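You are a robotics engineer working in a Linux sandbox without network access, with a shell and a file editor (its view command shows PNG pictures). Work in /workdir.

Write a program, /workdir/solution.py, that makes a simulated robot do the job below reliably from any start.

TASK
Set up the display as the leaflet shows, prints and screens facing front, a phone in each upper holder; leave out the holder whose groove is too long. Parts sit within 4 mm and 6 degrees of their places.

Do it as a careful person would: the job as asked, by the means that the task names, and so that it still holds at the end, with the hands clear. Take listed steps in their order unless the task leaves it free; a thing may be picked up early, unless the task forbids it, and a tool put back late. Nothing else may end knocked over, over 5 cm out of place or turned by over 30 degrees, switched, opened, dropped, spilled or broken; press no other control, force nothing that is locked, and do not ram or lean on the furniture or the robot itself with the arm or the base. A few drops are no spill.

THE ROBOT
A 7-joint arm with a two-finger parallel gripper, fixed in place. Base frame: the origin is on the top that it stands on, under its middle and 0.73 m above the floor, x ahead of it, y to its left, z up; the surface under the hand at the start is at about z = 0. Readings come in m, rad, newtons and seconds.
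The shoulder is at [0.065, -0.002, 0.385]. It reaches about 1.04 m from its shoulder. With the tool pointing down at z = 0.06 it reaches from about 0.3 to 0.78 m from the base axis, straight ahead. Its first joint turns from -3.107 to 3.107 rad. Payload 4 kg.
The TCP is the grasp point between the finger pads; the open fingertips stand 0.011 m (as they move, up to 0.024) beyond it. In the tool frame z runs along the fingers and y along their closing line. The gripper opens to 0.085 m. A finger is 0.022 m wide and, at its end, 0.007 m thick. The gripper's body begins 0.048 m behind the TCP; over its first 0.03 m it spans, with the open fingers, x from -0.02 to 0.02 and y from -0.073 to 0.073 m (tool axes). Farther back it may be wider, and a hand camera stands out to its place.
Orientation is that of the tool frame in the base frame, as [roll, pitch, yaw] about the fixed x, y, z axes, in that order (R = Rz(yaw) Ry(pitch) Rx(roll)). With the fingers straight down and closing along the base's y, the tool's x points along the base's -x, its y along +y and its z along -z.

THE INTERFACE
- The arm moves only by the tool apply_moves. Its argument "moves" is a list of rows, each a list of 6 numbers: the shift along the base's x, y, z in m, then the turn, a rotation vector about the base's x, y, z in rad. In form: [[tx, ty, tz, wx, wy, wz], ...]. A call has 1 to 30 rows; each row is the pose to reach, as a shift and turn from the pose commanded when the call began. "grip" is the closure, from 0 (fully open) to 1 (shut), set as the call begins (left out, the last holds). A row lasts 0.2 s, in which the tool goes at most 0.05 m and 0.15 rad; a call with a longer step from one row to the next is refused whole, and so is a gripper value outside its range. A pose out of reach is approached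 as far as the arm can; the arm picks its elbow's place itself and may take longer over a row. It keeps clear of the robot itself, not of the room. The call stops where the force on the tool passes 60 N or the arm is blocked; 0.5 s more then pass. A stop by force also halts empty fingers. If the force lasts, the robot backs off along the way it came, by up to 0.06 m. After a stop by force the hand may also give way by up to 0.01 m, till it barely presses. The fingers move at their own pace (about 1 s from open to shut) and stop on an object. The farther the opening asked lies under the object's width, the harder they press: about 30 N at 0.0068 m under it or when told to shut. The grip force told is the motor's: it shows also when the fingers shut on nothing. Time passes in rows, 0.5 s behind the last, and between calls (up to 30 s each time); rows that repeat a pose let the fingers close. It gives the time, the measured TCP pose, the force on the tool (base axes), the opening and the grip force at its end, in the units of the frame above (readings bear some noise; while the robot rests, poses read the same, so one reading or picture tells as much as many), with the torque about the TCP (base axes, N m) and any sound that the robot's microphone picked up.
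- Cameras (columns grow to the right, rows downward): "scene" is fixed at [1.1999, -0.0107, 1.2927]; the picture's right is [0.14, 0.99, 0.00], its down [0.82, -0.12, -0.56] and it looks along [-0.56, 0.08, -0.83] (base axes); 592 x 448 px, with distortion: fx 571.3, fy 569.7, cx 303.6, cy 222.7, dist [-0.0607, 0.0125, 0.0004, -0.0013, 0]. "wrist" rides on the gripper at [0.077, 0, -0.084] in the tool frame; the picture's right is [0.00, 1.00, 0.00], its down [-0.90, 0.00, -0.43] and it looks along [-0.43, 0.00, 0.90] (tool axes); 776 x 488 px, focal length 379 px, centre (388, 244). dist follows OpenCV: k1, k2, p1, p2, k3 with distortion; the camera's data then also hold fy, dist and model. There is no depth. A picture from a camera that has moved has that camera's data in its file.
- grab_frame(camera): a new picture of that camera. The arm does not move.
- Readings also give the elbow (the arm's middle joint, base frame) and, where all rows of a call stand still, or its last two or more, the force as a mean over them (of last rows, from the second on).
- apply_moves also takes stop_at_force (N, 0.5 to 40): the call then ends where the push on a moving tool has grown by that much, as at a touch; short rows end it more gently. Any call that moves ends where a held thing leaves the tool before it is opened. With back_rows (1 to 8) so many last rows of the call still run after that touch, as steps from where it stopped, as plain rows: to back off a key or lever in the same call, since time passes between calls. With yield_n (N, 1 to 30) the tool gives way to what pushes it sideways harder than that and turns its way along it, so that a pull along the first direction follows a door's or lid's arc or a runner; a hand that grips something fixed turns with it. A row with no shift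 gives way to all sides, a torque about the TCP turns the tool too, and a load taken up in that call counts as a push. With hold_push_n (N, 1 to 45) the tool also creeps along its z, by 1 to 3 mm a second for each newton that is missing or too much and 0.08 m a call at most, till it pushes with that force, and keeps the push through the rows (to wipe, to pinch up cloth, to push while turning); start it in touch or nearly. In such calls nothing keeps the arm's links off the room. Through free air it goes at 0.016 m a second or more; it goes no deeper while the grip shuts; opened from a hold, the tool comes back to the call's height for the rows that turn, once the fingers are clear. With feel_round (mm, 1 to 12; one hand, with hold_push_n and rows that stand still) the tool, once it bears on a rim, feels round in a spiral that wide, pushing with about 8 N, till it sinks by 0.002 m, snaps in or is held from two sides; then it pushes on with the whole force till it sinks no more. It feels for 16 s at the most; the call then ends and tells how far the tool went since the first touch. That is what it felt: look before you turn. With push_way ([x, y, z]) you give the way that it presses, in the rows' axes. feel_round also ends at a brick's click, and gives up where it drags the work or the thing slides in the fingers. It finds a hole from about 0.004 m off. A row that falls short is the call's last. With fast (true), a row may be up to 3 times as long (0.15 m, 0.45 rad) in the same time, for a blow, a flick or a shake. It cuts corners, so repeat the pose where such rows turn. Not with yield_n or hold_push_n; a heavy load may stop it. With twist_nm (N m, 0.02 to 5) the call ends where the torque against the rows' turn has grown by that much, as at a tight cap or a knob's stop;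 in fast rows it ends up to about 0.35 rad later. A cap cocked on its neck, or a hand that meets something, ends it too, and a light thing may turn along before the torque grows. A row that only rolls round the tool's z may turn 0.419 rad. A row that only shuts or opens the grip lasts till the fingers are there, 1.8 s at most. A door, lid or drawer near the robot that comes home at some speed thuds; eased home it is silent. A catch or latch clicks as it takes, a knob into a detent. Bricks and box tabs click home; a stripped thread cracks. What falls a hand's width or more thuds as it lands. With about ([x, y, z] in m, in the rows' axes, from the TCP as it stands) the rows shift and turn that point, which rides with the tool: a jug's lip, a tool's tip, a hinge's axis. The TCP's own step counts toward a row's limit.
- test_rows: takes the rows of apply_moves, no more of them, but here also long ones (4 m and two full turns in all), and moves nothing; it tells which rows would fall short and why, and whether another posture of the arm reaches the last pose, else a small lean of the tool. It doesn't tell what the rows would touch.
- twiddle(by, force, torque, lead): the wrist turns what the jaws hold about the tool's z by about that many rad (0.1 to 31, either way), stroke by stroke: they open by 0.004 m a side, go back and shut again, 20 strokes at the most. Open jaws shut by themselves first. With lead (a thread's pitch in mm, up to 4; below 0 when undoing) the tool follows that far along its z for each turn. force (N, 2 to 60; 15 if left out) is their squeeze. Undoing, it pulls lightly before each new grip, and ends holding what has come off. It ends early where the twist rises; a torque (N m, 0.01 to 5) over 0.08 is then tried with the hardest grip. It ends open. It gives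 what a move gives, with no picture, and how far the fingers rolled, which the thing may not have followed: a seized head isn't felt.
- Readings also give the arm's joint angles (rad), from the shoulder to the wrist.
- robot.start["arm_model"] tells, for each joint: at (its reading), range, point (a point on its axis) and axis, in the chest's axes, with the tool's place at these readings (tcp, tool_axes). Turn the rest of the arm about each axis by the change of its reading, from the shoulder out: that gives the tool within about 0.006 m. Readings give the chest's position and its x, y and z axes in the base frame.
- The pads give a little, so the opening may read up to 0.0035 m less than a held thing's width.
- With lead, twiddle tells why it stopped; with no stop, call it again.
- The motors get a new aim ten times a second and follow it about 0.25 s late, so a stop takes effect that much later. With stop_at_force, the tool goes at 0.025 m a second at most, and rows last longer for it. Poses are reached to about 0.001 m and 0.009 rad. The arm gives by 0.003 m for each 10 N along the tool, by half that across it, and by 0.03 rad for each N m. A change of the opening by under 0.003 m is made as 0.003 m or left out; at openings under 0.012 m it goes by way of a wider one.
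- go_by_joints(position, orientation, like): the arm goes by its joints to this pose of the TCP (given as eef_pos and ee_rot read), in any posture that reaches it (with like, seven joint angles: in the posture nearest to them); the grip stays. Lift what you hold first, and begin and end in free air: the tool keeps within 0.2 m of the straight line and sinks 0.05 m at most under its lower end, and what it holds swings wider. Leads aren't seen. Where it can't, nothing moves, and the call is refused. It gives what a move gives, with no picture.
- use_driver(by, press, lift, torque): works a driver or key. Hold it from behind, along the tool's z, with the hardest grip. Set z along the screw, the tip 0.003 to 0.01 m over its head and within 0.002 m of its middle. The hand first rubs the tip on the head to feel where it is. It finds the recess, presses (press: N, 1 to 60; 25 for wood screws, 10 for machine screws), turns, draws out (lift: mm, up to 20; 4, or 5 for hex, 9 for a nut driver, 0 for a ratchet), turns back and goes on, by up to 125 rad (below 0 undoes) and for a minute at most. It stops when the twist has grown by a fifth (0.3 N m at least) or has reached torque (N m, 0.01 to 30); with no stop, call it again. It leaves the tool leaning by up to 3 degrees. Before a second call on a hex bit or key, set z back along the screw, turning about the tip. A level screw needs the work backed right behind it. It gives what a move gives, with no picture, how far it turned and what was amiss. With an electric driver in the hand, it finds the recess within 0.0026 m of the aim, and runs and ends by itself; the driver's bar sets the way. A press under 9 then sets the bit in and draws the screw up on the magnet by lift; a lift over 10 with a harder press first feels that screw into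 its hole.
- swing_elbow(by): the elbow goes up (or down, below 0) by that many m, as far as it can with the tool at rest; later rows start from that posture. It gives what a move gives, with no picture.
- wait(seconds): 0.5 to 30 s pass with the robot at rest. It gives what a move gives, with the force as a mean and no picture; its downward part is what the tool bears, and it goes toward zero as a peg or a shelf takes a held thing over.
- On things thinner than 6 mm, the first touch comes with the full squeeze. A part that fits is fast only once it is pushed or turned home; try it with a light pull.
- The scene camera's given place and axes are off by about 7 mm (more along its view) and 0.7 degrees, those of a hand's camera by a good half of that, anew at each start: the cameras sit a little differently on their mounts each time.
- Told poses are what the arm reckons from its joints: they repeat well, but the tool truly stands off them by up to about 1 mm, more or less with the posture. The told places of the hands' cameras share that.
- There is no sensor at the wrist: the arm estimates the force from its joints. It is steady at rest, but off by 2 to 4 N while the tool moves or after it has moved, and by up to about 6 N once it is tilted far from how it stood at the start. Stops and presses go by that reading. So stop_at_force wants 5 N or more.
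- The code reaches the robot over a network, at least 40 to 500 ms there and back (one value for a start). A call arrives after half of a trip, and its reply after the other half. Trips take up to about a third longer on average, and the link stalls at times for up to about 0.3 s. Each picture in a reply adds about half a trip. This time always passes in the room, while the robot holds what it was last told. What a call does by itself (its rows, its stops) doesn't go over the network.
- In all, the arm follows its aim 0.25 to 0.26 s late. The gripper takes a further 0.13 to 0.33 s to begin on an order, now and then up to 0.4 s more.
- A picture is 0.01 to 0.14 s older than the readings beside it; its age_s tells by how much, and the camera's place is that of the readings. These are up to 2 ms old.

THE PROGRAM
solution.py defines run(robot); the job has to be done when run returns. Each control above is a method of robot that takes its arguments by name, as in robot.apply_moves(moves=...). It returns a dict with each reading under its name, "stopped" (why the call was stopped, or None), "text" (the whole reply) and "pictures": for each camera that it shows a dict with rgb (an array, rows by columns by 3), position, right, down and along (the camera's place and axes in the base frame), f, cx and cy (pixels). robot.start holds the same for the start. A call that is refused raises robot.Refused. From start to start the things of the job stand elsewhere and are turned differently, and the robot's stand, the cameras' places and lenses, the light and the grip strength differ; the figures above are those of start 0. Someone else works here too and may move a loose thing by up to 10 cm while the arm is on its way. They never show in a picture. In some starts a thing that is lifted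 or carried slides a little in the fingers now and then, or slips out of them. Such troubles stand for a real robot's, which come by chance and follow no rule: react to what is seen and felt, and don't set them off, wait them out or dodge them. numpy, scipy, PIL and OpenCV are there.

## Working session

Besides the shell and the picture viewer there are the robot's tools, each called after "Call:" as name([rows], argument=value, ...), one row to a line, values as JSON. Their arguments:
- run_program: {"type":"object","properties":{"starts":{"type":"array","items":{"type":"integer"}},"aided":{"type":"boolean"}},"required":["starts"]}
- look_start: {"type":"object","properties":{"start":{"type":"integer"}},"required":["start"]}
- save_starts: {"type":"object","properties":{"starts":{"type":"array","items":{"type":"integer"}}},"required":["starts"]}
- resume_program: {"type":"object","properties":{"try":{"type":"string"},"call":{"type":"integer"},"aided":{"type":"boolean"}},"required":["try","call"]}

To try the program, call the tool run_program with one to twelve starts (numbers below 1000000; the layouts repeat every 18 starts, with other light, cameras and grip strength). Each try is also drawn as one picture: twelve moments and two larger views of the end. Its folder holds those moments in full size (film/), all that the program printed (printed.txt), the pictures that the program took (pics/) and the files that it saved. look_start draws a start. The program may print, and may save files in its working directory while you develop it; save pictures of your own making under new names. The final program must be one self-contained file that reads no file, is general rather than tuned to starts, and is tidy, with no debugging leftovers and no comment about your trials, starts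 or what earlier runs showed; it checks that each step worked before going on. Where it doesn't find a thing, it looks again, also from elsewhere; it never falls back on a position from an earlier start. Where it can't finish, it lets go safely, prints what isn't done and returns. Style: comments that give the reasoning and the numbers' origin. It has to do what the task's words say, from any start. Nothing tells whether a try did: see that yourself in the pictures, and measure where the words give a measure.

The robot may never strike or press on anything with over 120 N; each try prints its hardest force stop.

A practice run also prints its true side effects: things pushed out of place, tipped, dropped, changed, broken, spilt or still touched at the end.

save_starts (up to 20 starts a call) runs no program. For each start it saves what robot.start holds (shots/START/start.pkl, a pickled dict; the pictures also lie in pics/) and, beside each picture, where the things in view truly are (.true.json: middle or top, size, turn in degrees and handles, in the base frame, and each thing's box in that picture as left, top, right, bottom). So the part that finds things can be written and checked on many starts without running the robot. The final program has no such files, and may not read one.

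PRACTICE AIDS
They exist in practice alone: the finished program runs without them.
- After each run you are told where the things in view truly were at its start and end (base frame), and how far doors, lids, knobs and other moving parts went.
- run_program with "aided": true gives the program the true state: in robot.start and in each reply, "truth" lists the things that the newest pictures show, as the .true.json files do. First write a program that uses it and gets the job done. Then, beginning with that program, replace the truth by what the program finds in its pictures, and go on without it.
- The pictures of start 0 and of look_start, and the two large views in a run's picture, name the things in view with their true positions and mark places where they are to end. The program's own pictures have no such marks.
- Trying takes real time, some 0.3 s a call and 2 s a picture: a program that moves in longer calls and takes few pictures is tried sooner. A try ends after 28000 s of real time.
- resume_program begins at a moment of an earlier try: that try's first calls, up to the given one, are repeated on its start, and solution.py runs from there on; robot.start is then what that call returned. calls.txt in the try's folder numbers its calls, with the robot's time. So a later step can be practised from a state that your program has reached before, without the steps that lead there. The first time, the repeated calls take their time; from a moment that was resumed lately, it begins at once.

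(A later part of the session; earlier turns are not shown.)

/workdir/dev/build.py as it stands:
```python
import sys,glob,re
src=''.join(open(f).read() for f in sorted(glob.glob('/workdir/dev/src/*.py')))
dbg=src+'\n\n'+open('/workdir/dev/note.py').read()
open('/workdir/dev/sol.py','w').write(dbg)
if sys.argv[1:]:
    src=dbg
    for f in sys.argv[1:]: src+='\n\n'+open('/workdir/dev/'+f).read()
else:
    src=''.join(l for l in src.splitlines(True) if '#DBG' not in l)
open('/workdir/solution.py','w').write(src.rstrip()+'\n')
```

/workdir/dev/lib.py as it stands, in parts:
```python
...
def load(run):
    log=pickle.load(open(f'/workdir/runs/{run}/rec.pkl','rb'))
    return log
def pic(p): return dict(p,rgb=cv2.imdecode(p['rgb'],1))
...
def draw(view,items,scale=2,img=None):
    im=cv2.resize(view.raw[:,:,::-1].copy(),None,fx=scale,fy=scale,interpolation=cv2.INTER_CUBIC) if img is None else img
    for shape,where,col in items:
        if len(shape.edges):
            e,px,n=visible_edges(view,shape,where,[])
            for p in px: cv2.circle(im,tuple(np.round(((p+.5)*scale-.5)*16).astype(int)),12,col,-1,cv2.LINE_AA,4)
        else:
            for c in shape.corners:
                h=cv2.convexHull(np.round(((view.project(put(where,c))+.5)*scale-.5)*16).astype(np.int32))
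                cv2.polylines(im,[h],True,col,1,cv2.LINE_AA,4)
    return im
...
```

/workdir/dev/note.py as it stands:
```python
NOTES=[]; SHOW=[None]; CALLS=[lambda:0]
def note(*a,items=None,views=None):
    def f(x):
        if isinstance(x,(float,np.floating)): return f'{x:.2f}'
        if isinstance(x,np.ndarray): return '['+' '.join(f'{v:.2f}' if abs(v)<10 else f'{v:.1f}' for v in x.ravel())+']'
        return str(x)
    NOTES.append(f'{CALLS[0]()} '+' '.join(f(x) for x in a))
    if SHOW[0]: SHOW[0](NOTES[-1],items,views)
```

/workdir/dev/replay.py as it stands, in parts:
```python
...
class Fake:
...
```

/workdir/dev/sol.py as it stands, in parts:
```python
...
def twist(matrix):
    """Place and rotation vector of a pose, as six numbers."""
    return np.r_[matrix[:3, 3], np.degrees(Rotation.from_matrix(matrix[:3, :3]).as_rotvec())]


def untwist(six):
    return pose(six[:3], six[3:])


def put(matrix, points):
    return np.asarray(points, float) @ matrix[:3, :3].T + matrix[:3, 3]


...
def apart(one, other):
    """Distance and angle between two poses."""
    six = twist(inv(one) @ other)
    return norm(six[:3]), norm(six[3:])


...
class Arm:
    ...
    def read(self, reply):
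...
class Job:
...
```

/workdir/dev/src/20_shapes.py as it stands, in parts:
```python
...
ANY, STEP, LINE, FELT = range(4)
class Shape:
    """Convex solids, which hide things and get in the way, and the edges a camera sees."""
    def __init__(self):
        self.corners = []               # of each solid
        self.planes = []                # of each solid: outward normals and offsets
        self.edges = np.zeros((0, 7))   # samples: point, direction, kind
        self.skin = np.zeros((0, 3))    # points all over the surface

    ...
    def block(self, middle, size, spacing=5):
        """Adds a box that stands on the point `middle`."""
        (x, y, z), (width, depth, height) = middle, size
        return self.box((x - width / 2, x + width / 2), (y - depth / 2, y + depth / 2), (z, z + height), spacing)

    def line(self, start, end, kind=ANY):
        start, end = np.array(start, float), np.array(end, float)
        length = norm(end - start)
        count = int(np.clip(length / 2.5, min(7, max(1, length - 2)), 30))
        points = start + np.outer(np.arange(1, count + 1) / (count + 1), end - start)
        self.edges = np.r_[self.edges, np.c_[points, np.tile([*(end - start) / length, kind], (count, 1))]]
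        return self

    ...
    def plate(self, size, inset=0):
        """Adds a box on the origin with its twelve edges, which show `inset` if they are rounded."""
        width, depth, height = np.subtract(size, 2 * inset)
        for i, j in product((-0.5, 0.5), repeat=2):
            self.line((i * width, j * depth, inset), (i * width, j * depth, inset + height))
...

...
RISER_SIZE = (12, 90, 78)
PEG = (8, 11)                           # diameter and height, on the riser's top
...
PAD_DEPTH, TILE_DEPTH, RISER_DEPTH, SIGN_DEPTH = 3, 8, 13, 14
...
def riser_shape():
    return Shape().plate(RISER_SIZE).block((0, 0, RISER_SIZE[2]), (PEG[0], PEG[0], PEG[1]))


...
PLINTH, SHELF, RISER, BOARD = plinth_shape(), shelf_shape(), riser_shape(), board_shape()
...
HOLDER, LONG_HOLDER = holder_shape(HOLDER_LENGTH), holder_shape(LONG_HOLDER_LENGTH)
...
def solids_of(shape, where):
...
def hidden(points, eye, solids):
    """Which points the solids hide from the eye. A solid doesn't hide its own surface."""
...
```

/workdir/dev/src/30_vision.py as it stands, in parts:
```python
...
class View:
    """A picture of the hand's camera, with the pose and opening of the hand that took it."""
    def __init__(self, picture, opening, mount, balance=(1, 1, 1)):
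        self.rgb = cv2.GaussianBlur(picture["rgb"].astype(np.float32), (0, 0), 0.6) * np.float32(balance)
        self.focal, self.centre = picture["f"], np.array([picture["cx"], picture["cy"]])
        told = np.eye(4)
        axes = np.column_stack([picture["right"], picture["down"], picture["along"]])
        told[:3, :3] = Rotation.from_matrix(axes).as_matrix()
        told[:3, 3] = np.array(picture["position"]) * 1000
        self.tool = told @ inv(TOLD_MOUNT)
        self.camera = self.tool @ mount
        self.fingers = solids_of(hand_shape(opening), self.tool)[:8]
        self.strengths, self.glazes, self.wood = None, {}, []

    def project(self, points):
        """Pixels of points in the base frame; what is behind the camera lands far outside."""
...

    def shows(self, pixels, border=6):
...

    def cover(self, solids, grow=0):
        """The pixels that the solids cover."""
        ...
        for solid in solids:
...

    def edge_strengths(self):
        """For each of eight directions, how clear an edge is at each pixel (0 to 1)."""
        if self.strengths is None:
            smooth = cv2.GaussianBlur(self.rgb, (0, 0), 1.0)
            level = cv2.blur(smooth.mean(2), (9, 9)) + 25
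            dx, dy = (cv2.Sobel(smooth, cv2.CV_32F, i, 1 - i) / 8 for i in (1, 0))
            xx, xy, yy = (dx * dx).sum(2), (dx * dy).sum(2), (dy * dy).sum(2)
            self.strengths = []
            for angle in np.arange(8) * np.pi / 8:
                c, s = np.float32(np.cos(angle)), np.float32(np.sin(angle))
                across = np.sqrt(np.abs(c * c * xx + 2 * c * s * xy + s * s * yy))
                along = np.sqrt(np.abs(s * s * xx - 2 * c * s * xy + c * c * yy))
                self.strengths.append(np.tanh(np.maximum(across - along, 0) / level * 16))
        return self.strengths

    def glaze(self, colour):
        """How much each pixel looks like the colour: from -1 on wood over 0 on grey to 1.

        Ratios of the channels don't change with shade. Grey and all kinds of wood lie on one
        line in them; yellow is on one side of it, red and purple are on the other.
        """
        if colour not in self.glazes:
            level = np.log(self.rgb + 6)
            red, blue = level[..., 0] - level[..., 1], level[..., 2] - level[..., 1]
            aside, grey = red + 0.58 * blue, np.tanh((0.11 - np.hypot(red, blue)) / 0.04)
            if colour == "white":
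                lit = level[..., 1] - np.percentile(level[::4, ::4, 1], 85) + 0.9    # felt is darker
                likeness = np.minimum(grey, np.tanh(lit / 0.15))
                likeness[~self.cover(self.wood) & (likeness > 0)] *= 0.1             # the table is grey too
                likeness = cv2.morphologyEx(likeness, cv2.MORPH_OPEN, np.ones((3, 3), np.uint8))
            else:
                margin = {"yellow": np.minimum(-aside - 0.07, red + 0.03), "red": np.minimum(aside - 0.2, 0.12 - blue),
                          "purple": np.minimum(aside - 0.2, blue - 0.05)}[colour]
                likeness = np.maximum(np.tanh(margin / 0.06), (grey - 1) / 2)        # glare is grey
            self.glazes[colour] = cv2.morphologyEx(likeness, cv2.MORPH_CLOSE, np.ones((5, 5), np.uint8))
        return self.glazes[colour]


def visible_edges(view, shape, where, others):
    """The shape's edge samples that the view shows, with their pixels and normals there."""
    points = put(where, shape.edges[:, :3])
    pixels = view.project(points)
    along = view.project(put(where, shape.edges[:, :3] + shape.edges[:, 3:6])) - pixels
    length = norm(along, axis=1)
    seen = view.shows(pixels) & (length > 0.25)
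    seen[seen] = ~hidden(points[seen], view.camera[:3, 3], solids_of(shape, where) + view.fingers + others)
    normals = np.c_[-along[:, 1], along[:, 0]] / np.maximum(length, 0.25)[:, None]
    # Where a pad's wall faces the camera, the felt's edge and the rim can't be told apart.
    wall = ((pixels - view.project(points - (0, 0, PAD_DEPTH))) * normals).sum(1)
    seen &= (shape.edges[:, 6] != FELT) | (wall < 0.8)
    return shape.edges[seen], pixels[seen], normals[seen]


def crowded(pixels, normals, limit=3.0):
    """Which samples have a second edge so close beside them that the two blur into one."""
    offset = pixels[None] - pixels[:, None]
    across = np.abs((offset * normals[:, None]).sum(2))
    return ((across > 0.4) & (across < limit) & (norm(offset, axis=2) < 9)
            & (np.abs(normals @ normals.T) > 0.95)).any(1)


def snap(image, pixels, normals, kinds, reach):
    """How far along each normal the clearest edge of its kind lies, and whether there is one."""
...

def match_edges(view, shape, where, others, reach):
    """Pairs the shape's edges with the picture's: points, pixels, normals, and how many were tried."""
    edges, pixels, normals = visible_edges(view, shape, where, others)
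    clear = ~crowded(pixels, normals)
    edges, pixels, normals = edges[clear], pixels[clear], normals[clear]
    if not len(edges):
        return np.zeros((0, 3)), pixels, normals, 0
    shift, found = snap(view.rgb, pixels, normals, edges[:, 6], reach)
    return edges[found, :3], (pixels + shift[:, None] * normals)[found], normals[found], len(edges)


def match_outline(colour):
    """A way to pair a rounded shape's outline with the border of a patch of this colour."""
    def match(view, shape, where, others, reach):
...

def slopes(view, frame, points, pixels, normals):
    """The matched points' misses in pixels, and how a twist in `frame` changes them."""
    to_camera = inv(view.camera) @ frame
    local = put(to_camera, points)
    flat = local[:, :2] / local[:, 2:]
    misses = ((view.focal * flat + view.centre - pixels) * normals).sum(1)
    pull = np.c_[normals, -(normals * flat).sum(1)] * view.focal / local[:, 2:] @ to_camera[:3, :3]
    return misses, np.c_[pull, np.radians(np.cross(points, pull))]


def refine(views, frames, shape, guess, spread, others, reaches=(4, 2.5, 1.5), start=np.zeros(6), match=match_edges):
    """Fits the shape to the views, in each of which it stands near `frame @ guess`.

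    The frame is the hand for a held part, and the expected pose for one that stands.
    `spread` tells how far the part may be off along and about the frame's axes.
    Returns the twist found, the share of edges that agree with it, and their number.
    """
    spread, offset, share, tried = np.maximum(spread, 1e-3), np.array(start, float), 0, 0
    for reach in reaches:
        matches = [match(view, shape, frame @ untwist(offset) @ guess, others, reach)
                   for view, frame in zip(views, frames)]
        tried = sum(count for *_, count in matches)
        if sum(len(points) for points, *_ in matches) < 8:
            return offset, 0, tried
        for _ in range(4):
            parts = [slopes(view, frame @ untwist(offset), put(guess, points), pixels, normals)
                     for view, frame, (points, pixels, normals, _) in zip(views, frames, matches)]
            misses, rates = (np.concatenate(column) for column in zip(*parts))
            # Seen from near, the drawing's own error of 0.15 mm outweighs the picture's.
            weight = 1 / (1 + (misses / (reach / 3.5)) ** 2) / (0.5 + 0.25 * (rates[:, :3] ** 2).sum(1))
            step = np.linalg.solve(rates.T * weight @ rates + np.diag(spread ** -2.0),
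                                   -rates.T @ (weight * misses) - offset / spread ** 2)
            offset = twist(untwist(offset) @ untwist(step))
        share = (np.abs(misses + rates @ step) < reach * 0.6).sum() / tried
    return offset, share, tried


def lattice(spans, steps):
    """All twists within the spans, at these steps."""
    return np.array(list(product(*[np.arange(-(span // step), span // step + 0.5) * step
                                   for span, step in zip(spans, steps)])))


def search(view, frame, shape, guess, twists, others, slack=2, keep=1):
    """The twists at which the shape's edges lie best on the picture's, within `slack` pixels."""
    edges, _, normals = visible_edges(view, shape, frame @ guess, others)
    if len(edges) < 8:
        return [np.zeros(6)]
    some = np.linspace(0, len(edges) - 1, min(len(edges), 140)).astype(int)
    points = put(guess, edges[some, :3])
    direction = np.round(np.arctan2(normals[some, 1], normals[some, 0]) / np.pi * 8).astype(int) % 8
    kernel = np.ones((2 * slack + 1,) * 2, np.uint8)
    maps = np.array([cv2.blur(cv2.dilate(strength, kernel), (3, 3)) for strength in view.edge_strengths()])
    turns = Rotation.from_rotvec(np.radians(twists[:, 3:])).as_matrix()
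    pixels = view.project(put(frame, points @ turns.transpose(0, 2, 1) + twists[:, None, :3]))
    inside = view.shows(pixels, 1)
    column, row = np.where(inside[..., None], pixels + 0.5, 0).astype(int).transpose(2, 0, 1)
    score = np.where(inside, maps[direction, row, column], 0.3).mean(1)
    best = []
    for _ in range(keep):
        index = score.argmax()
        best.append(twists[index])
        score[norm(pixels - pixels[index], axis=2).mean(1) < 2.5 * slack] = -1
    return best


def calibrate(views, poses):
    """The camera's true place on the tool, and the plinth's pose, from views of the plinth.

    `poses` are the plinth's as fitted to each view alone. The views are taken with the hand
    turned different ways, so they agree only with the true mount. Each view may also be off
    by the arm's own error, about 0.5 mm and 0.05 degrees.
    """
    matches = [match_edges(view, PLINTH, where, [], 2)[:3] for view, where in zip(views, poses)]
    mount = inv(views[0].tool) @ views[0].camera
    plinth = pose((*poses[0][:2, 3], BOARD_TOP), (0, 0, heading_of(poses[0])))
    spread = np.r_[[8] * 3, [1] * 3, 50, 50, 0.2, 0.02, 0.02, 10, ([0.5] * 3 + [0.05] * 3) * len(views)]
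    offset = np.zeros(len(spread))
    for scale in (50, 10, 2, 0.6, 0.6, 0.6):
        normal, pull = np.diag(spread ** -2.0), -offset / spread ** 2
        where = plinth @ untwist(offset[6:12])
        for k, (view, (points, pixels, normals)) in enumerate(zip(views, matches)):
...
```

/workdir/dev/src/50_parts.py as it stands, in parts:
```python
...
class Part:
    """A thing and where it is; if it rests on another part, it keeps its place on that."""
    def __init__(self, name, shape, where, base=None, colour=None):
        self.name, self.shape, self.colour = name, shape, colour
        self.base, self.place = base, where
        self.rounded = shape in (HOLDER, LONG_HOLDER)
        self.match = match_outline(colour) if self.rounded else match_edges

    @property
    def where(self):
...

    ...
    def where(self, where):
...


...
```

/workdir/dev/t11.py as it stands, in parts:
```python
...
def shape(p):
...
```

View /tmp/a.png

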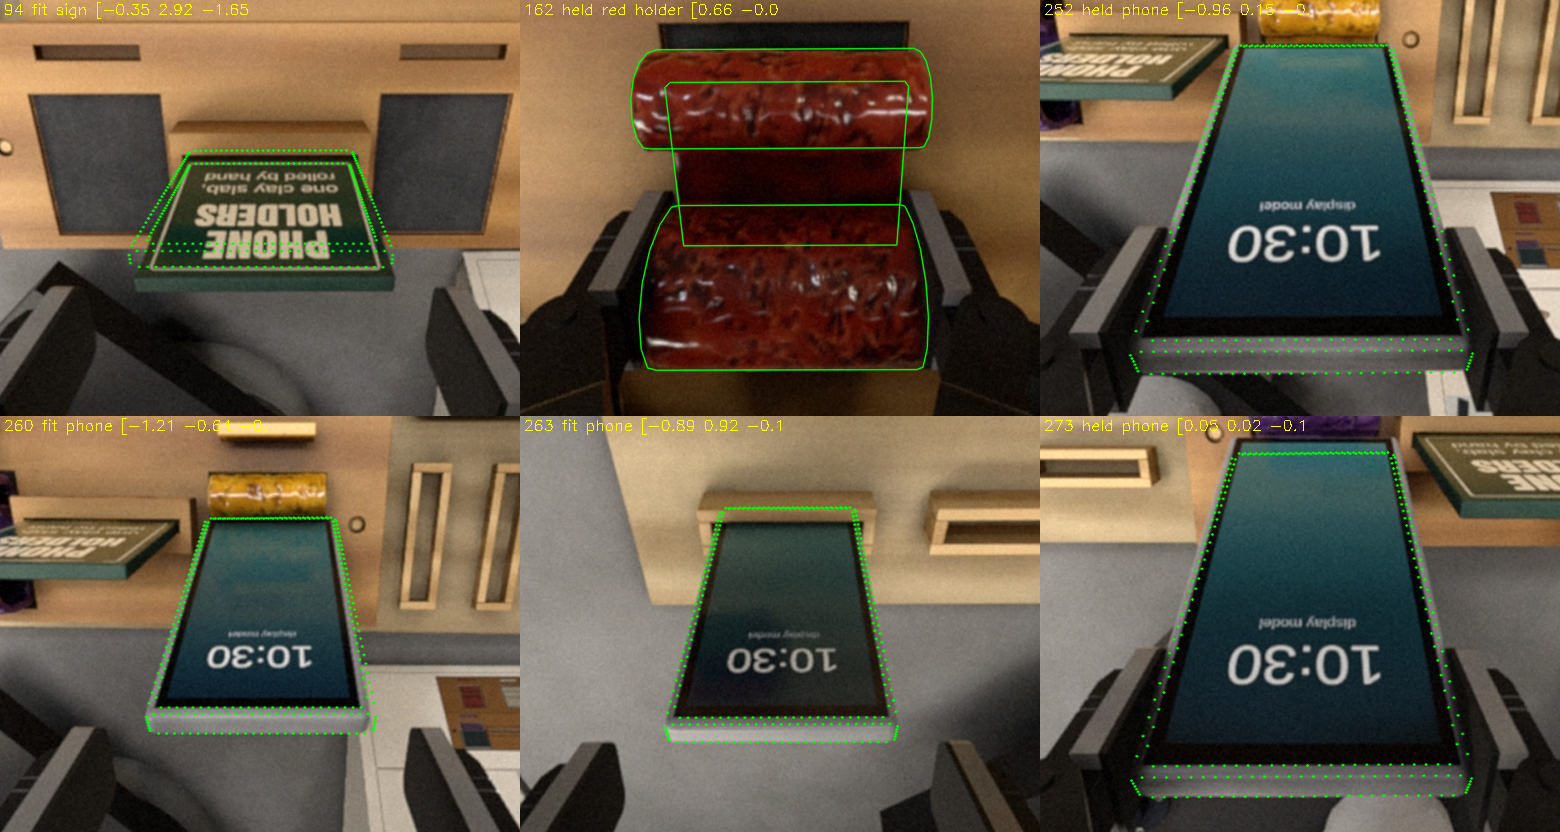

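```bash
cd /workdir/dev; cp -r src src_v1; python3 - <<'E'
def sub(f,a,b):
    s=open('src/'+f).read(); assert a in s,(f,a); open('src/'+f,'w').write(s.replace(a,b,1))
def between(f,a,b,new):
    s=open('src/'+f).read(); i=s.index(a); j=s.index(b,i); open('src/'+f,'w').write(s[:i]+new+s[j:])
sub('20_shapes.py','self.edges = np.zeros((0, 7))   # samples: point, direction, kind','self.edges = np.zeros((0, 8))   # samples: point, direction, kind, weight; none if it is rounded')
sub('20_shapes.py','''    def line(self, start, end, kind=ANY):
''','''    def line(self, start, end, kind=ANY):
        """Adds an edge. A short one weighs as much as a long one, for it tells as much."""
''')
sub('20_shapes.py','''        self.edges = np.r_[self.edges, np.c_[points, np.tile([*(end - start) / length, kind], (count, 1))]]
''','''        about = [*(end - start) / length, kind, 1 / max(count, 7)]
        self.edges = np.r_[self.edges, np.c_[points, np.tile(about, (count, 1))]]
''')
sub('20_shapes.py','''    return Shape().plate(RISER_SIZE).block((0, 0, RISER_SIZE[2]), (PEG[0], PEG[0], PEG[1]))''',
'''    return Shape().plate(RISER_SIZE, 0.1).block((0, 0, RISER_SIZE[2]), (PEG[0], PEG[0], PEG[1]))''')
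f='30_vision.py'
sub(f,'self.strengths, self.glazes, self.wood = None, {}, []','self.strengths, self.glazes, self.wood, self.load = {}, {}, [], []')
between(f,'    def edge_strengths(self):','    def glaze(','''    def image(self, glaze):
        """What edges are sought in: the picture, or its likeness to a holder's glaze."""
        return np.dstack([self.glaze(glaze) * 40 + 100] * 3) if glaze else self.rgb

    def edge_strengths(self, glaze):
        """For each of eight directions, how clear an edge is at each pixel (0 to 1)."""
        if glaze not in self.strengths:
            smooth = cv2.GaussianBlur(self.image(glaze), (0, 0), 1.0)
            level = cv2.blur(smooth.mean(2), (9, 9)) + (150 if glaze else 25)
            dx, dy = (cv2.Sobel(smooth, cv2.CV_32F, i, 1 - i) / 8 for i in (1, 0))
            xx, xy, yy = (dx * dx).sum(2), (dx * dy).sum(2), (dy * dy).sum(2)
            self.strengths[glaze] = []
            for angle in np.arange(8) * np.pi / 8:
                c, s = np.float32(np.cos(angle)), np.float32(np.sin(angle))
                across = np.sqrt(np.abs(c * c * xx + 2 * c * s * xy + s * s * yy))
                along = np.sqrt(np.abs(s * s * xx - 2 * c * s * xy + c * c * yy))
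                self.strengths[glaze].append(np.tanh(np.maximum(across - along, 0) / level * 16))
        return self.strengths[glaze]

''')
between(f,'def visible_edges(','def crowded(','''class Samples(namedtuple("Samples", "points pixels normals kinds weights")):
    """Points of a shape in its own frame, and where and which way they lie in a picture."""

    def only(self, chosen):
        return Samples(*(column[chosen] for column in self))


def edge_samples(view, shape, where):
    points = put(where, shape.edges[:, :3])
    pixels = view.project(points)
    along = view.project(put(where, shape.edges[:, :3] + shape.edges[:, 3:6])) - pixels
    length = norm(along, axis=1)
    normals = np.c_[-along[:, 1], along[:, 0]] / np.maximum(length, 0.25)[:, None]
    # Where a pad's wall faces the camera, the felt's edge and the rim can't be told apart.
    wall = ((pixels - view.project(points - (0, 0, PAD_DEPTH))) * normals).sum(1)
    seen = view.shows(pixels) & (length > 0.25) & ((shape.edges[:, 6] != FELT) | (wall < 0.8))
    seen[seen] = ~hidden(points[seen], view.camera[:3, 3], solids_of(shape, where))
    return Samples(shape.edges[:, :3], pixels, normals, *shape.edges[:, 6:].T).only(seen)


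def outline_samples(view, shape, where):
    points, normals = [], []
    for corners in shape.corners:
        pixels = view.project(put(where, corners)).astype(np.float32)
        ring = cv2.convexHull(pixels, returnPoints=False)[:, 0]
        for start, end in zip(ring, np.roll(ring, -1)):
            side = pixels[end] - pixels[start]
            count = int(min(norm(side) / 4 + 0.7, 25))
            for share in (np.arange(count) + 0.5) / max(count, 1):
                points.append(corners[start] + share * (corners[end] - corners[start]))
                normals.append(np.array([-side[1], side[0]]) / norm(side))
    points, normals = np.reshape(points, (-1, 3)), np.reshape(normals, (-1, 2))
    pixels = view.project(put(where, points))
    seen = view.shows(pixels)
    beside = np.round(pixels[seen] - 2.5 * normals[seen]).astype(int)
    seen[seen] = ~view.cover(solids_of(shape, where))[beside[:, 1], beside[:, 0]]
    return Samples(points, pixels, normals, np.full(len(points), STEP), np.ones(len(points))).only(seen)


def visible(view, part, where, others):
    """The samples of the part's edges, or of a holder's outline, that nothing hides."""
    samples = (outline_samples if part.glaze else edge_samples)(view, part.shape, where)
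    return samples.only(~hidden(put(where, samples.points), view.camera[:3, 3], view.fingers + view.load + others))


''')
between(f,'def match_edges(','def slopes(','''def match(view, part, where, others, reach):
    """The part's samples that are found in the picture, at their pixels there, and all tried."""
    tried = visible(view, part, where, others)
    if not part.glaze:
        tried = tried.only(~crowded(tried.pixels, tried.normals))
    if not len(tried.points):
        return tried, tried
    shift, found = snap(view.image(part.glaze), tried.pixels, tried.normals, tried.kinds, reach)
    return tried._replace(pixels=tried.pixels + shift[:, None] * tried.normals).only(found), tried


''')
between(f,'def refine(','def lattice(','''Fit = namedtuple("Fit", "offset share count")


def refine(views, frames, part, guess, others, spread, start=np.zeros(6), reaches=(4, 2.5, 1.5)):
    """Fits the part to the views, in each of which it stands near `frame @ guess`.

    The frame is the hand for a held part, and the expected pose for one that stands.
    `spread` tells how far the part may be off along and about the frame's axes.
    Gives the twist found, the share of the edges that agree with it, and their samples' number.
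    """
    spread, offset = np.maximum(spread, 1e-3), np.array(start, float)
    for reach in np.multiply(reaches, 1.8 if part.glaze else 1):
        found, tried = zip(*[match(view, part, frame @ untwist(offset) @ guess, others, reach)
                             for view, frame in zip(views, frames)])
        if sum(len(each.points) for each in found) < 8:
            return Fit(offset, 0, 0)
        for _ in range(4):
            parts = [slopes(view, frame @ untwist(offset), put(guess, each.points), each.pixels, each.normals)
                     for view, frame, each in zip(views, frames, found)]
            misses, rates = (np.concatenate(column) for column in zip(*parts))
            # Seen from near, the drawing's own error of 0.15 mm outweighs the picture's.
            weight = 1 / (1 + (misses / (reach / 3.5)) ** 2) / (0.5 + 0.25 * (rates[:, :3] ** 2).sum(1))
            step = np.linalg.solve(rates.T * weight @ rates + np.diag(spread ** -2.0),
                                   -rates.T @ (weight * misses) - offset / spread ** 2)
            offset = twist(untwist(offset) @ untwist(step))
    found, tried = (np.concatenate([each.weights for each in column]) for column in (found, tried))
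    agree = np.abs(misses + rates @ step) < reach * 0.5 + 0.15 * norm(rates[:, :3], axis=1)
    return Fit(offset, found[agree].sum() / tried.sum(), len(tried))


''')
between(f,'def search(view','def calibrate(','''def search(view, frame, part, guess, others, twists, slack=2, keep=3):
    """The twists at which the part's edges lie best on the picture's, within `slack` pixels."""
    samples = visible(view, part, frame @ guess, others)
    if len(samples.points) < 8:
        return []
    samples = samples.only(np.searchsorted(np.cumsum(samples.weights) / samples.weights.sum(), np.arange(0.005, 1, 0.01)))
    points = put(guess, samples.points)
    direction = np.round(np.arctan2(*samples.normals.T[::-1]) / np.pi * 8).astype(int) % 8
    kernel = np.ones((2 * slack + 1,) * 2, np.uint8)
    maps = np.array([cv2.blur(cv2.dilate(each, kernel), (3, 3)) for each in view.edge_strengths(part.glaze)])
    turns = Rotation.from_rotvec(np.radians(twists[:, 3:])).as_matrix()
    pixels = view.project(put(frame, points @ turns.transpose(0, 2, 1) + twists[:, None, :3]))
    inside = view.shows(pixels, 1)
    column, row = np.where(inside[..., None], pixels + 0.5, 0).astype(int).transpose(2, 0, 1)
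    score = np.where(inside, maps[direction, row, column], 0.3).mean(1)
    best = []
    for _ in range(keep):
        index = score.argmax()
        best.append(twists[index])
        score[norm(pixels - pixels[index], axis=2).mean(1) < 2 * slack] = -1
    return best


def fit(views, frames, part, guess, others, near, far, twists):
    """The fit near the guess, unless one at another of the twists is clearly better."""
    best = refine(views, frames, part, guess, others, near)
    needed = best.share + 0.1
    if needed < 1:
        for start in search(views[-1], frames[-1], part, guess, others, twists, keep=4):
            if (other := refine(views, frames, part, guess, others, far, start)).share > needed:
                best, needed = other, other.share
    return best


''')
sub(f,'def calibrate(views, poses):','def calibrate(views, part, poses):')
sub(f,'matches = [match_edges(view, PLINTH, where, [], 2)[:3] for','matches = [match(view, part, where, [], 2)[0][:3] for')
sub('50_parts.py','''        self.rounded = shape in (HOLDER, LONG_HOLDER)
        self.match = match_outline(colour) if self.rounded else match_edges
''','''        self.glaze = colour if shape in (HOLDER, LONG_HOLDER) else None
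''')
sub('lib.py' if 0 else '../lib.py','e,px,n=visible_edges(view,shape,where,[])','px=edge_samples(view,shape,where).pixels')
E
python3 build.py hook.py
cat > mkdata.py <<'E'
"""collects (view, part shape, pose) cases from recordings by replaying the old code"""
import sys,glob,pickle
src=''.join(open(f).read() for f in sorted(glob.glob('/workdir/dev/src_v1/*.py')))+open('/workdir/dev/note.py').read()
import types; m=types.ModuleType('sol'); sys.modules['sol']=m; exec(src,m.__dict__)
from replay import *
cases=[]
N={id(v):k for k,v in vars(sol).items() if isinstance(v,Shape)}
for run in sys.argv[1:]:
    log=load(run); f=Fake(log); sol.CALLS[0]=lambda:f.i; J=[]
    _i=Job.__init__
    def ini(s,r,_i=_i): _i(s,r); J.append(s)
    Job.__init__=ini
    _m=Job.measure_load; nominal={}
    def ml(s,views,_m=_m):
        if len(views)==1: nominal['h']=s.held.copy(); nominal['i']=f.i
        else: cases.append(dict(run=run,calls=(nominal['i'],f.i),held=nominal['h'],mount=s.arm.mount,bal=s.arm.balance,name=s.load.name,shape=N[id(s.load.shape)],colour=s.load.colour,opening=s.arm.opening,others=[(N[id(p.shape)],p.where) for p in s.parts if p is not s.load]))
        return _m(s,views)
    Job.measure_load=ml
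    try: sol.run(f)
    except End as e: print(e)
    Job.__init__=_i; Job.measure_load=_m
pickle.dump(cases,open('cases.pkl','wb')); print(len(cases))
E
python3 mkdata.py 015_start{0,1,2,4,5,7} | tail -1
cat > t15.py <<'E'
from replay import *
cases=pickle.load(open('cases.pkl','rb')); logs={}
rng=np.random.default_rng(0)
def setup(c):
    log=logs.setdefault(c['run'],None) or load(c['run']); logs[c['run']]=log
    views=[View(pic(log[i][2]['pictures']['wrist']),c['opening'],c['mount'],c['bal']) for i in c['calls']]
    for v in views: v.wood=[solids_of(BOARD,w)[0] for n,w in c['others'] if n=='BOARD']
    part=Part(c['name'],getattr(sol,c['shape']),np.eye(4),colour=c['colour'])
    others=[s for n,w in c['others'] for s in solids_of(getattr(sol,n),w)]
    return views,part,others
if __name__=='__main__':
  for c in cases:
    views,part,others=setup(c); fr=[v.tool for v in views]
    near=(.5,.5,.4,.25,.25,.3); far=(5,.5,10,.25,5,.3)
    a=refine(views,fr,part,c['held'],others,near)
    tw=lattice((4,0,9,0,8,0),(1,1,1.5,1,1,1))+(0,0,7.5,0,0,0)
    t0=time.time(); b=fit(views[:1],fr[:1],part,c['held'],others,near,far,tw); t=time.time()-t0
    errs=[]
    for k in range(4):
        d=np.array([rng.normal()*1.5,0,rng.uniform(3,12),0,rng.normal()*2,0]); g=inv(untwist(d))@untwist(a.offset)@c['held']
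        r=fit(views[:1],fr[:1],part,g,others,near,far,tw); e=twist(inv(untwist(a.offset)@c['held'])@untwist(r.offset)@g); errs.append((round(float(norm(e[:2])),1),round(float(e[2]),1)))
    print(c['run'][-2:],c['name'][:9],a.offset,round(a.share,2),'|',round(b.share,2),(b.offset[[0,2,4]]-a.offset[[0,2,4]]).round(1),errs,round(t,1))
E
python3 t15.py
```

```text
21
t0 riser [ 0.17  0.19 -0.04 -0.06 -0.1   0.26] 0.78 | 0.96 [ 0.4 -1.2 -0.4] [(0.1, 1.2), (2.9, 3.0), (2.7, 3.0), (2.8, 3.0)] 0.1
t0 riser [ 0.24  0.29 -0.25  0.06  0.03  0.04] 0.82 | 0.88 [-0.2  0.1 -0. ] [(0.2, 0.6), (2.9, 0.4), (3.3, -1.4), (3.3, -1.5)] 0.1
t0 shelf [ 0.56  0.18 -0.21 -0.12  0.19  0.14] 0.95 | 0.94 [-0.1  0.1 -0.1] [(0.1, 0.1), (0.1, 0.1), (0.1, 0.1), (0.1, 0.1)] 0.0
t0 sign [ 0.59  0.18 -0.02 -0.06  0.13  0.07] 0.95 | 0.96 [-0.  -0.  -0.1] [(0.1, 0.2), (0.1, 0.2), (0.1, 0.2), (0.1, 0.2)] 0.0
t0 yellow ho [-0.22 -0.43 -0.41 -0.25  0.11  0.33] 0.58 | 0.6 [-0.2  0.2 -0.1] [(0.7, 0.6), (0.6, 0.5), (0.5, 0.5), (0.6, 0.6)] 0.2
t0 purple ho [ 0.44  0.26 -0.71 -0.14 -0.01  0.18] 0.7 | 0.68 [-0.1  0.2  0. ] [(0.7, 1.1), (0.7, 1.1), (0.7, 1.1), (0.6, 1.0)] 0.2
t0 white hol [-0.95 -0.1   0.3  -0.05 -0.16  0.07] 0.67 | 0.7 [ 0.2 -0.1  0. ] [(0.3, -0.6), (0.3, -0.6), (0.3, -0.6), (0.3, -0.6)] 0.2
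t0 red holde [ 0.61  0.46  0.05 -0.1  -0.06  0.  ] 0.42 | 0.63 [ 1.5 -2.5 -5.3] [(0.9, 1.7), (0.9, 1.7), (0.9, 1.7), (0.9, 1.7)] 0.2
t0 yellow na [-0.29  0.14 -0.1   0.02  0.17 -0.02] 0.95 | 0.96 [ 0.   0.  -0.1] [(0.2, -0.6), (0.2, -0.5), (0.3, -0.6), (0.2, -0.5)] 0.0
t0 purple na [-0.11  0.15 -0.25 -0.03  0.1   0.02] 0.87 | 0.98 [ 0.  -0.3  0.3] [(0.2, 0.3), (0.2, 0.4), (0.2, 0.3), (0.2, 0.3)] 0.1
t0 white nam [-0.29  0.17 -0.1  -0.    0.14  0.02] 0.93 | 0.89 [ 0.1  0.  -0.1] [(0.2, -0.4), (0.1, -0.4), (0.1, -0.3), (0.1, -0.3)] 0.1
t0 red name  [ 0.42  0.19  0.09 -0.05  0.19 -0.  ] 0.96 | 0.95 [-0.   0.1 -0.1] [(0.0, -0.1), (0.0, -0.1), (0.1, -0.0), (0.0, -0.1)] 0.0
t0 phone [-0.23  0.01 -0.04 -0.02  0.03  0.01] 0.74 | 0.73 [ 0. -0. -0.] [(0.4, -0.4), (0.2, -0.3), (0.3, -0.4), (1.2, -0.3)] 0.2
t0 phone [-0.6  -0.1  -0.05 -0.14 -0.04  0.09] 0.77 | 0.76 [ 0.1 -0.   0. ] [(0.2, 0.2), (0.1, 0.2), (0.1, 0.3), (0.1, 0.1)] 0.2
t1 riser [ 0.01  0.29  0.06  0.02 -0.03 -0.07] 0.91 | 0.98 [-1.5  1.2 -2.3] [(4.5, -0.9), (4.5, -0.7), (4.5, -0.8), (4.5, -0.9)] 0.1
t2 riser [ 0.04  0.   -0.31 -0.   -0.13  0.19] 0.83 | 0.95 [-1.7  2.8 -2.4] [(4.1, 2.1), (5.4, -2.7), (5.1, -2.5), (5.0, -2.5)] 0.1
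t4 riser [ 0.38  0.07 -0.23  0.1  -0.12  0.03] 0.95 | 0.93 [-0.8  0.   0.5] [(0.4, -0.1), (0.4, -0.1), (0.4, -0.1), (0.1, 0.2)] 0.1
t4 riser [-0.03  0.   -0.04  0.06 -0.04  0.04] 0.49 | 0.97 [ 0.6  6.8 -0.1] [(0.5, -7.0), (0.4, -7.0), (0.4, -7.0), (0.2, -6.8)] 0.1
t5 riser [ 0.17  0.36 -0.31  0.05 -0.21  0.09] 0.96 | 0.94 [-0.1  0.2  0.1] [(0.2, 0.2), (0.2, 0.2), (0.2, 0.2), (0.2, 0.2)] 0.0
t7 riser [ 0.59 -0.05  0.03  0.02  0.06  0.06] 0.95 | 0.96 [-0.2  0.1 -0. ] [(0.3, -1.3), (0.2, -1.0), (0.2, -1.0), (0.4, -1.1)] 0.0
t7 riser [-0.1   0.04  0.01  0.06 -0.12 -0.13] 0.91 | 0.88 [-0. -0.  0.] [(2.5, 2.2), (2.5, 2.0), (2.6, 1.5), (2.6, 1.5)] 0.1
```

```bash
cd /workdir/dev; cat > t16.py <<'E'
from t15 import *
import collections
def lines(shape):
    ids=np.zeros(len(shape.edges),int); k=0
    for i in range(1,len(ids)):
        e,p=shape.edges[i],shape.edges[i-1]
        d=e[:3]-p[:3]
        if norm(e[3:6]-p[3:6])>1e-6 or norm(np.cross(d,e[3:6]))>1e-6: k+=1
        ids[i]=k
    return ids
for c in cases:
    if not c['name'].endswith(sys.argv[1]): continue
    views,part,others=setup(c); fr=[v.tool for v in views]
    a=refine(views,fr,part,c['held'],others,(.5,.5,.4,.25,.25,.3)); ids=lines(part.shape)
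    v=views[0]; w=v.tool@untwist(a.offset)@c['held']
    found,tried=match(v,part,w,others,5); m,r=slopes(v,w,found.points,found.pixels,found.normals)
    idx=lambda P:ids[[np.argmin(norm(part.shape.edges[:,:3]-p,axis=1)) for p in P]]
    fi,ti=idx(found.points),idx(tried.points); out=[]
    cen=v.project(put(w,np.concatenate(part.shape.corners)[:8].mean(0)))
    for k in sorted(set(ti)):
        s=fi==k; sg=np.sign(((found.pixels[s]-cen)*found.normals[s]).sum(1))
        mid=part.shape.edges[ids==k,:3].mean(0).round().astype(int)
        out.append(f'{mid[0]},{mid[1]},{mid[2]}:{s.sum()}/{(ti==k).sum()} {np.median(-m[s]*sg) if s.any() else np.nan:+.1f}')
    print(c['run'][-1:],round(a.share,2),' | '.join(out))
E
python3 t16.py riser; python3 t16.py phone
```

```text
0 0.78 -6,-45,39:18/18 +0.4 | -6,45,39:3/3 +0.7 | 6,-45,39:27/30 -0.4 | 0,-45,0:7/7 -0.1 | 0,-45,78:7/7 +0.6 | 6,0,78:30/30 +0.8 | 0,45,78:7/7 +3.3 | -6,0,78:20/20 +0.7
0 0.82 -6,-45,39:12/12 -0.0 | -6,45,39:3/3 +0.6 | 6,-45,39:27/30 -0.1 | 0,-45,0:5/7 +0.3 | 0,-45,78:7/7 +0.2 | 6,0,78:28/28 +0.2 | 0,45,78:7/7 +1.3 | -6,0,78:22/22 +0.3
1 0.91 -6,-45,39:29/30 -1.1 | 6,-45,39:22/22 -0.9 | 0,-45,0:7/7 -1.1 | 0,-45,78:7/7 +0.1 | 6,0,78:25/25 -0.1 | -6,0,78:27/27 +0.0
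2 0.83 -6,-45,39:30/30 +0.3 | 6,-45,39:23/23 -1.1 | 0,-45,0:6/7 +0.4 | 0,-45,78:7/7 +2.4 | 6,0,78:26/26 -0.1 | 0,45,78:7/7 +0.7 | -6,0,78:27/27 +0.3
4 0.95 -6,-45,39:30/30 +0.1 | 6,-45,39:25/25 -0.6 | 0,-45,0:7/7 -1.0 | 0,-45,78:7/7 +0.7 | 6,0,78:25/25 -0.0 | 0,45,78:7/7 +0.2 | -6,0,78:26/26 -0.5
4 0.49 -6,-45,39:30/30 -0.2 | 6,-45,39:22/22 +0.1 | 0,-45,0:7/7 +4.0 | 0,-45,78:0/7 +nan | 6,0,78:27/27 -1.8 | 0,45,78:0/7 +nan | -6,0,78:27/27 -1.2
5 0.96 -6,-45,39:25/25 -0.1 | 6,-45,39:30/30 -0.9 | 0,-45,0:7/7 +0.2 | 0,-45,78:7/7 +0.5 | 6,0,78:26/26 +0.1 | 0,45,78:7/7 +0.3 | -6,0,78:26/26 +0.2
7 0.95 -6,-45,39:30/30 +0.1 | 6,-45,39:30/30 -0.7 | 0,-45,0:7/7 +0.1 | 0,-45,78:7/7 +0.2 | 6,0,78:27/27 +0.0 | 0,45,78:7/7 +0.1 | -6,0,78:27/27 -0.1
7 0.91 -6,-45,39:30/30 -1.2 | 6,-45,39:30/30 -0.2 | 0,-45,0:6/7 -0.5 | 0,-45,78:7/7 +0.1 | 6,0,78:28/28 +0.5 | -6,0,78:27/27 +0.6
0 0.74 -35,-4,73:30/30 -3.7 | 35,-4,73:25/25 -3.2 | 0,-4,145:27/27 +3.0 | 35,0,145:6/6 -1.9 | 0,4,145:27/27 +2.4 | -35,0,145:6/6 -1.9 | 33,-5,73:24/24 -0.6 | 0,-5,143:26/26 +0.1 | -33,-5,73:30/30 -0.2
0 0.77 -35,-4,73:30/30 -3.3 | 35,-4,73:30/30 -2.1 | 0,-4,145:27/27 +2.0 | 35,0,145:6/6 +0.1 | 0,4,145:27/27 +2.4 | -35,0,145:6/6 +1.3 | 33,-5,73:30/30 -1.0 | 0,-5,143:26/26 +0.3 | -33,-5,73:28/28 -0.3
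```

```bash
cd /workdir/dev; python3 - <<'E'
def sub(f,a,b):
    s=open('src/'+f).read(); assert a in s,(f,a); open('src/'+f,'w').write(s.replace(a,b,1))
f='30_vision.py'
sub(f,'self.tool)[:8]','self.tool)[:6]')
sub(f,'''    for reach in np.multiply(reaches, 1.8 if part.glaze else 1):
''','''    if part.glaze:                                  # its bumps are up to 1 mm high
        distance = norm((frames[0] @ guess - views[0].camera)[:3, 3])
        reaches = np.multiply(reaches, 1 + 0.7 * views[0].focal / distance)
    for reach in reaches:
''')
sub(f,'''def fit(views, frames, part, guess, others, near, far, twists):
    """The fit near the guess, unless one at another of the twists is clearly better."""
    best = refine(views, frames, part, guess, others, near)
    needed = best.share + 0.1
''','''def fit(views, frames, part, guess, others, near, far, twists, margin):
    """The fit near the guess, unless one at another of the twists is better by the margin."""
    best = refine(views, frames, part, guess, others, near)
    needed = best.share + margin
''')
E
python3 build.py hook.py; sed -i 's/far,tw)/far,tw,.2)/g; s/far=(5,.5,10,.25,5,.3)/far=(2,.5,10,.25,1.5,.3)/' t15.py; python3 t15.py
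```

```text
t0 riser [ 0.17  0.19 -0.04 -0.06 -0.1   0.26] 0.78 | 0.83 [-0.1  0.1  0.1] [(0.1, 1.1), (0.1, 1.1), (0.2, -0.5), (2.6, 3.9)] 0.0
t0 riser [ 0.24  0.29 -0.25  0.06  0.03  0.04] 0.82 | 0.88 [-0.2  0.1 -0. ] [(0.5, 0.8), (3.2, -1.4), (3.2, -1.5), (0.2, 0.3)] 0.0
t0 shelf [ 0.56  0.18 -0.21 -0.12  0.19  0.14] 0.95 | 0.94 [-0.1  0.1 -0.1] [(0.1, 0.1), (0.1, 0.1), (0.2, 0.1), (0.1, 0.2)] 0.0
t0 sign [ 0.59  0.18 -0.02 -0.06  0.13  0.07] 0.95 | 0.96 [-0.  -0.  -0.1] [(0.1, 0.2), (0.1, 0.2), (0.1, 0.2), (0.2, 0.2)] 0.0
t0 yellow ho [-0.02 -0.39 -0.63 -0.36  0.12  0.25] 0.72 | 0.68 [-0.3  0.2 -0. ] [(0.3, 0.3), (0.4, 0.4), (1.5, 1.9), (1.6, 2.1)] 0.2
t0 purple ho [ 0.51  0.24 -0.99 -0.2  -0.24  0.17] 0.85 | 0.81 [-0.1  0.3  0.2] [(0.7, 1.5), (0.3, 0.3), (0.4, 0.3), (0.4, 0.3)] 0.0
t0 white hol [-1.03 -0.05  0.49 -0.05 -0.22  0.  ] 0.85 | 0.86 [ 0.1 -0.1  0.1] [(0.3, -0.2), (0.2, -0.2), (0.2, -0.2), (0.1, -0.2)] 0.0
t0 red holde [ 0.77  0.39 -0.5  -0.29 -0.45  0.11] 0.51 | 0.72 [ 1.  -1.8 -4.1] [(0.8, 1.2), (0.9, 1.2), (0.8, 1.2), (0.3, 2.4)] 0.2
t0 yellow na [-0.29  0.14 -0.1   0.02  0.17 -0.02] 0.95 | 0.96 [ 0.   0.  -0.1] [(0.0, -0.6), (0.0, -0.0), (0.1, -0.3), (1.9, 3.1)] 0.0
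t0 purple na [-0.11  0.15 -0.25 -0.03  0.1   0.02] 0.87 | 0.84 [-0.   0.1 -0.1] [(0.4, 0.6), (0.2, 0.4), (0.2, 0.4), (0.2, 0.4)] 0.0
t0 white nam [-0.29  0.17 -0.1  -0.    0.14  0.02] 0.93 | 0.89 [ 0.1  0.  -0.1] [(0.2, -0.4), (0.0, -0.2), (0.0, -0.2), (0.1, -0.1)] 0.0
t0 red name  [ 0.42  0.19  0.09 -0.05  0.19 -0.  ] 0.96 | 0.95 [-0.   0.1 -0.1] [(0.0, -0.1), (0.1, -0.1), (0.2, 0.2), (0.0, -0.1)] 0.0
t0 phone [-0.23  0.01 -0.04 -0.02  0.03  0.01] 0.74 | 0.73 [ 0. -0. -0.] [(1.6, -0.6), (2.9, 6.6), (0.5, -0.5), (1.6, -0.4)] 0.2
t0 phone [-0.6  -0.1  -0.05 -0.14 -0.04  0.09] 0.77 | 0.76 [ 0.1 -0.   0. ] [(0.7, 0.1), (0.2, 0.3), (0.5, 0.4), (0.5, 0.1)] 0.2
t1 riser [ 0.03  0.29 -0.06  0.03 -0.07 -0.07] 0.93 | 0.85 [-0.1  0.1 -0. ] [(4.7, -2.7), (4.5, -2.5), (4.2, -2.4), (2.2, -1.3)] 0.0
t2 riser [ 0.04  0.   -0.31 -0.   -0.13  0.19] 0.83 | 0.81 [-0.4  0.1 -0. ] [(5.0, -2.5), (5.0, -2.5), (0.3, 4.7), (4.4, -2.2)] 0.0
t4 riser [ 0.38  0.07 -0.23  0.1  -0.12  0.03] 0.95 | 0.78 [-0.4  0.2  0.1] [(0.5, -0.1), (0.5, -0.1), (0.1, -0.0), (0.1, 0.2)] 0.2
t4 riser [-0.03  0.   -0.04  0.06 -0.04  0.04] 0.49 | 0.97 [ 0.6  6.8 -0.1] [(0.6, -7.0), (0.2, -6.8), (0.4, -7.0), (0.3, -6.9)] 0.2
t5 riser [ 0.17  0.36 -0.31  0.05 -0.21  0.09] 0.96 | 0.94 [-0.1  0.2  0.1] [(0.2, 0.2), (5.4, 3.6), (0.2, 0.2), (0.1, 0.1)] 0.0
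t7 riser [ 0.59 -0.05  0.03  0.02  0.06  0.06] 0.95 | 0.96 [-0.2  0.1 -0. ] [(0.3, -1.4), (0.2, -0.9), (0.2, -1.0), (0.3, -1.1)] 0.0
t7 riser [-0.1   0.04  0.01  0.06 -0.12 -0.13] 0.91 | 0.88 [-0. -0.  0.] [(2.2, 3.5), (2.4, 1.7), (2.8, 0.2), (0.9, -3.9)] 0.0
```

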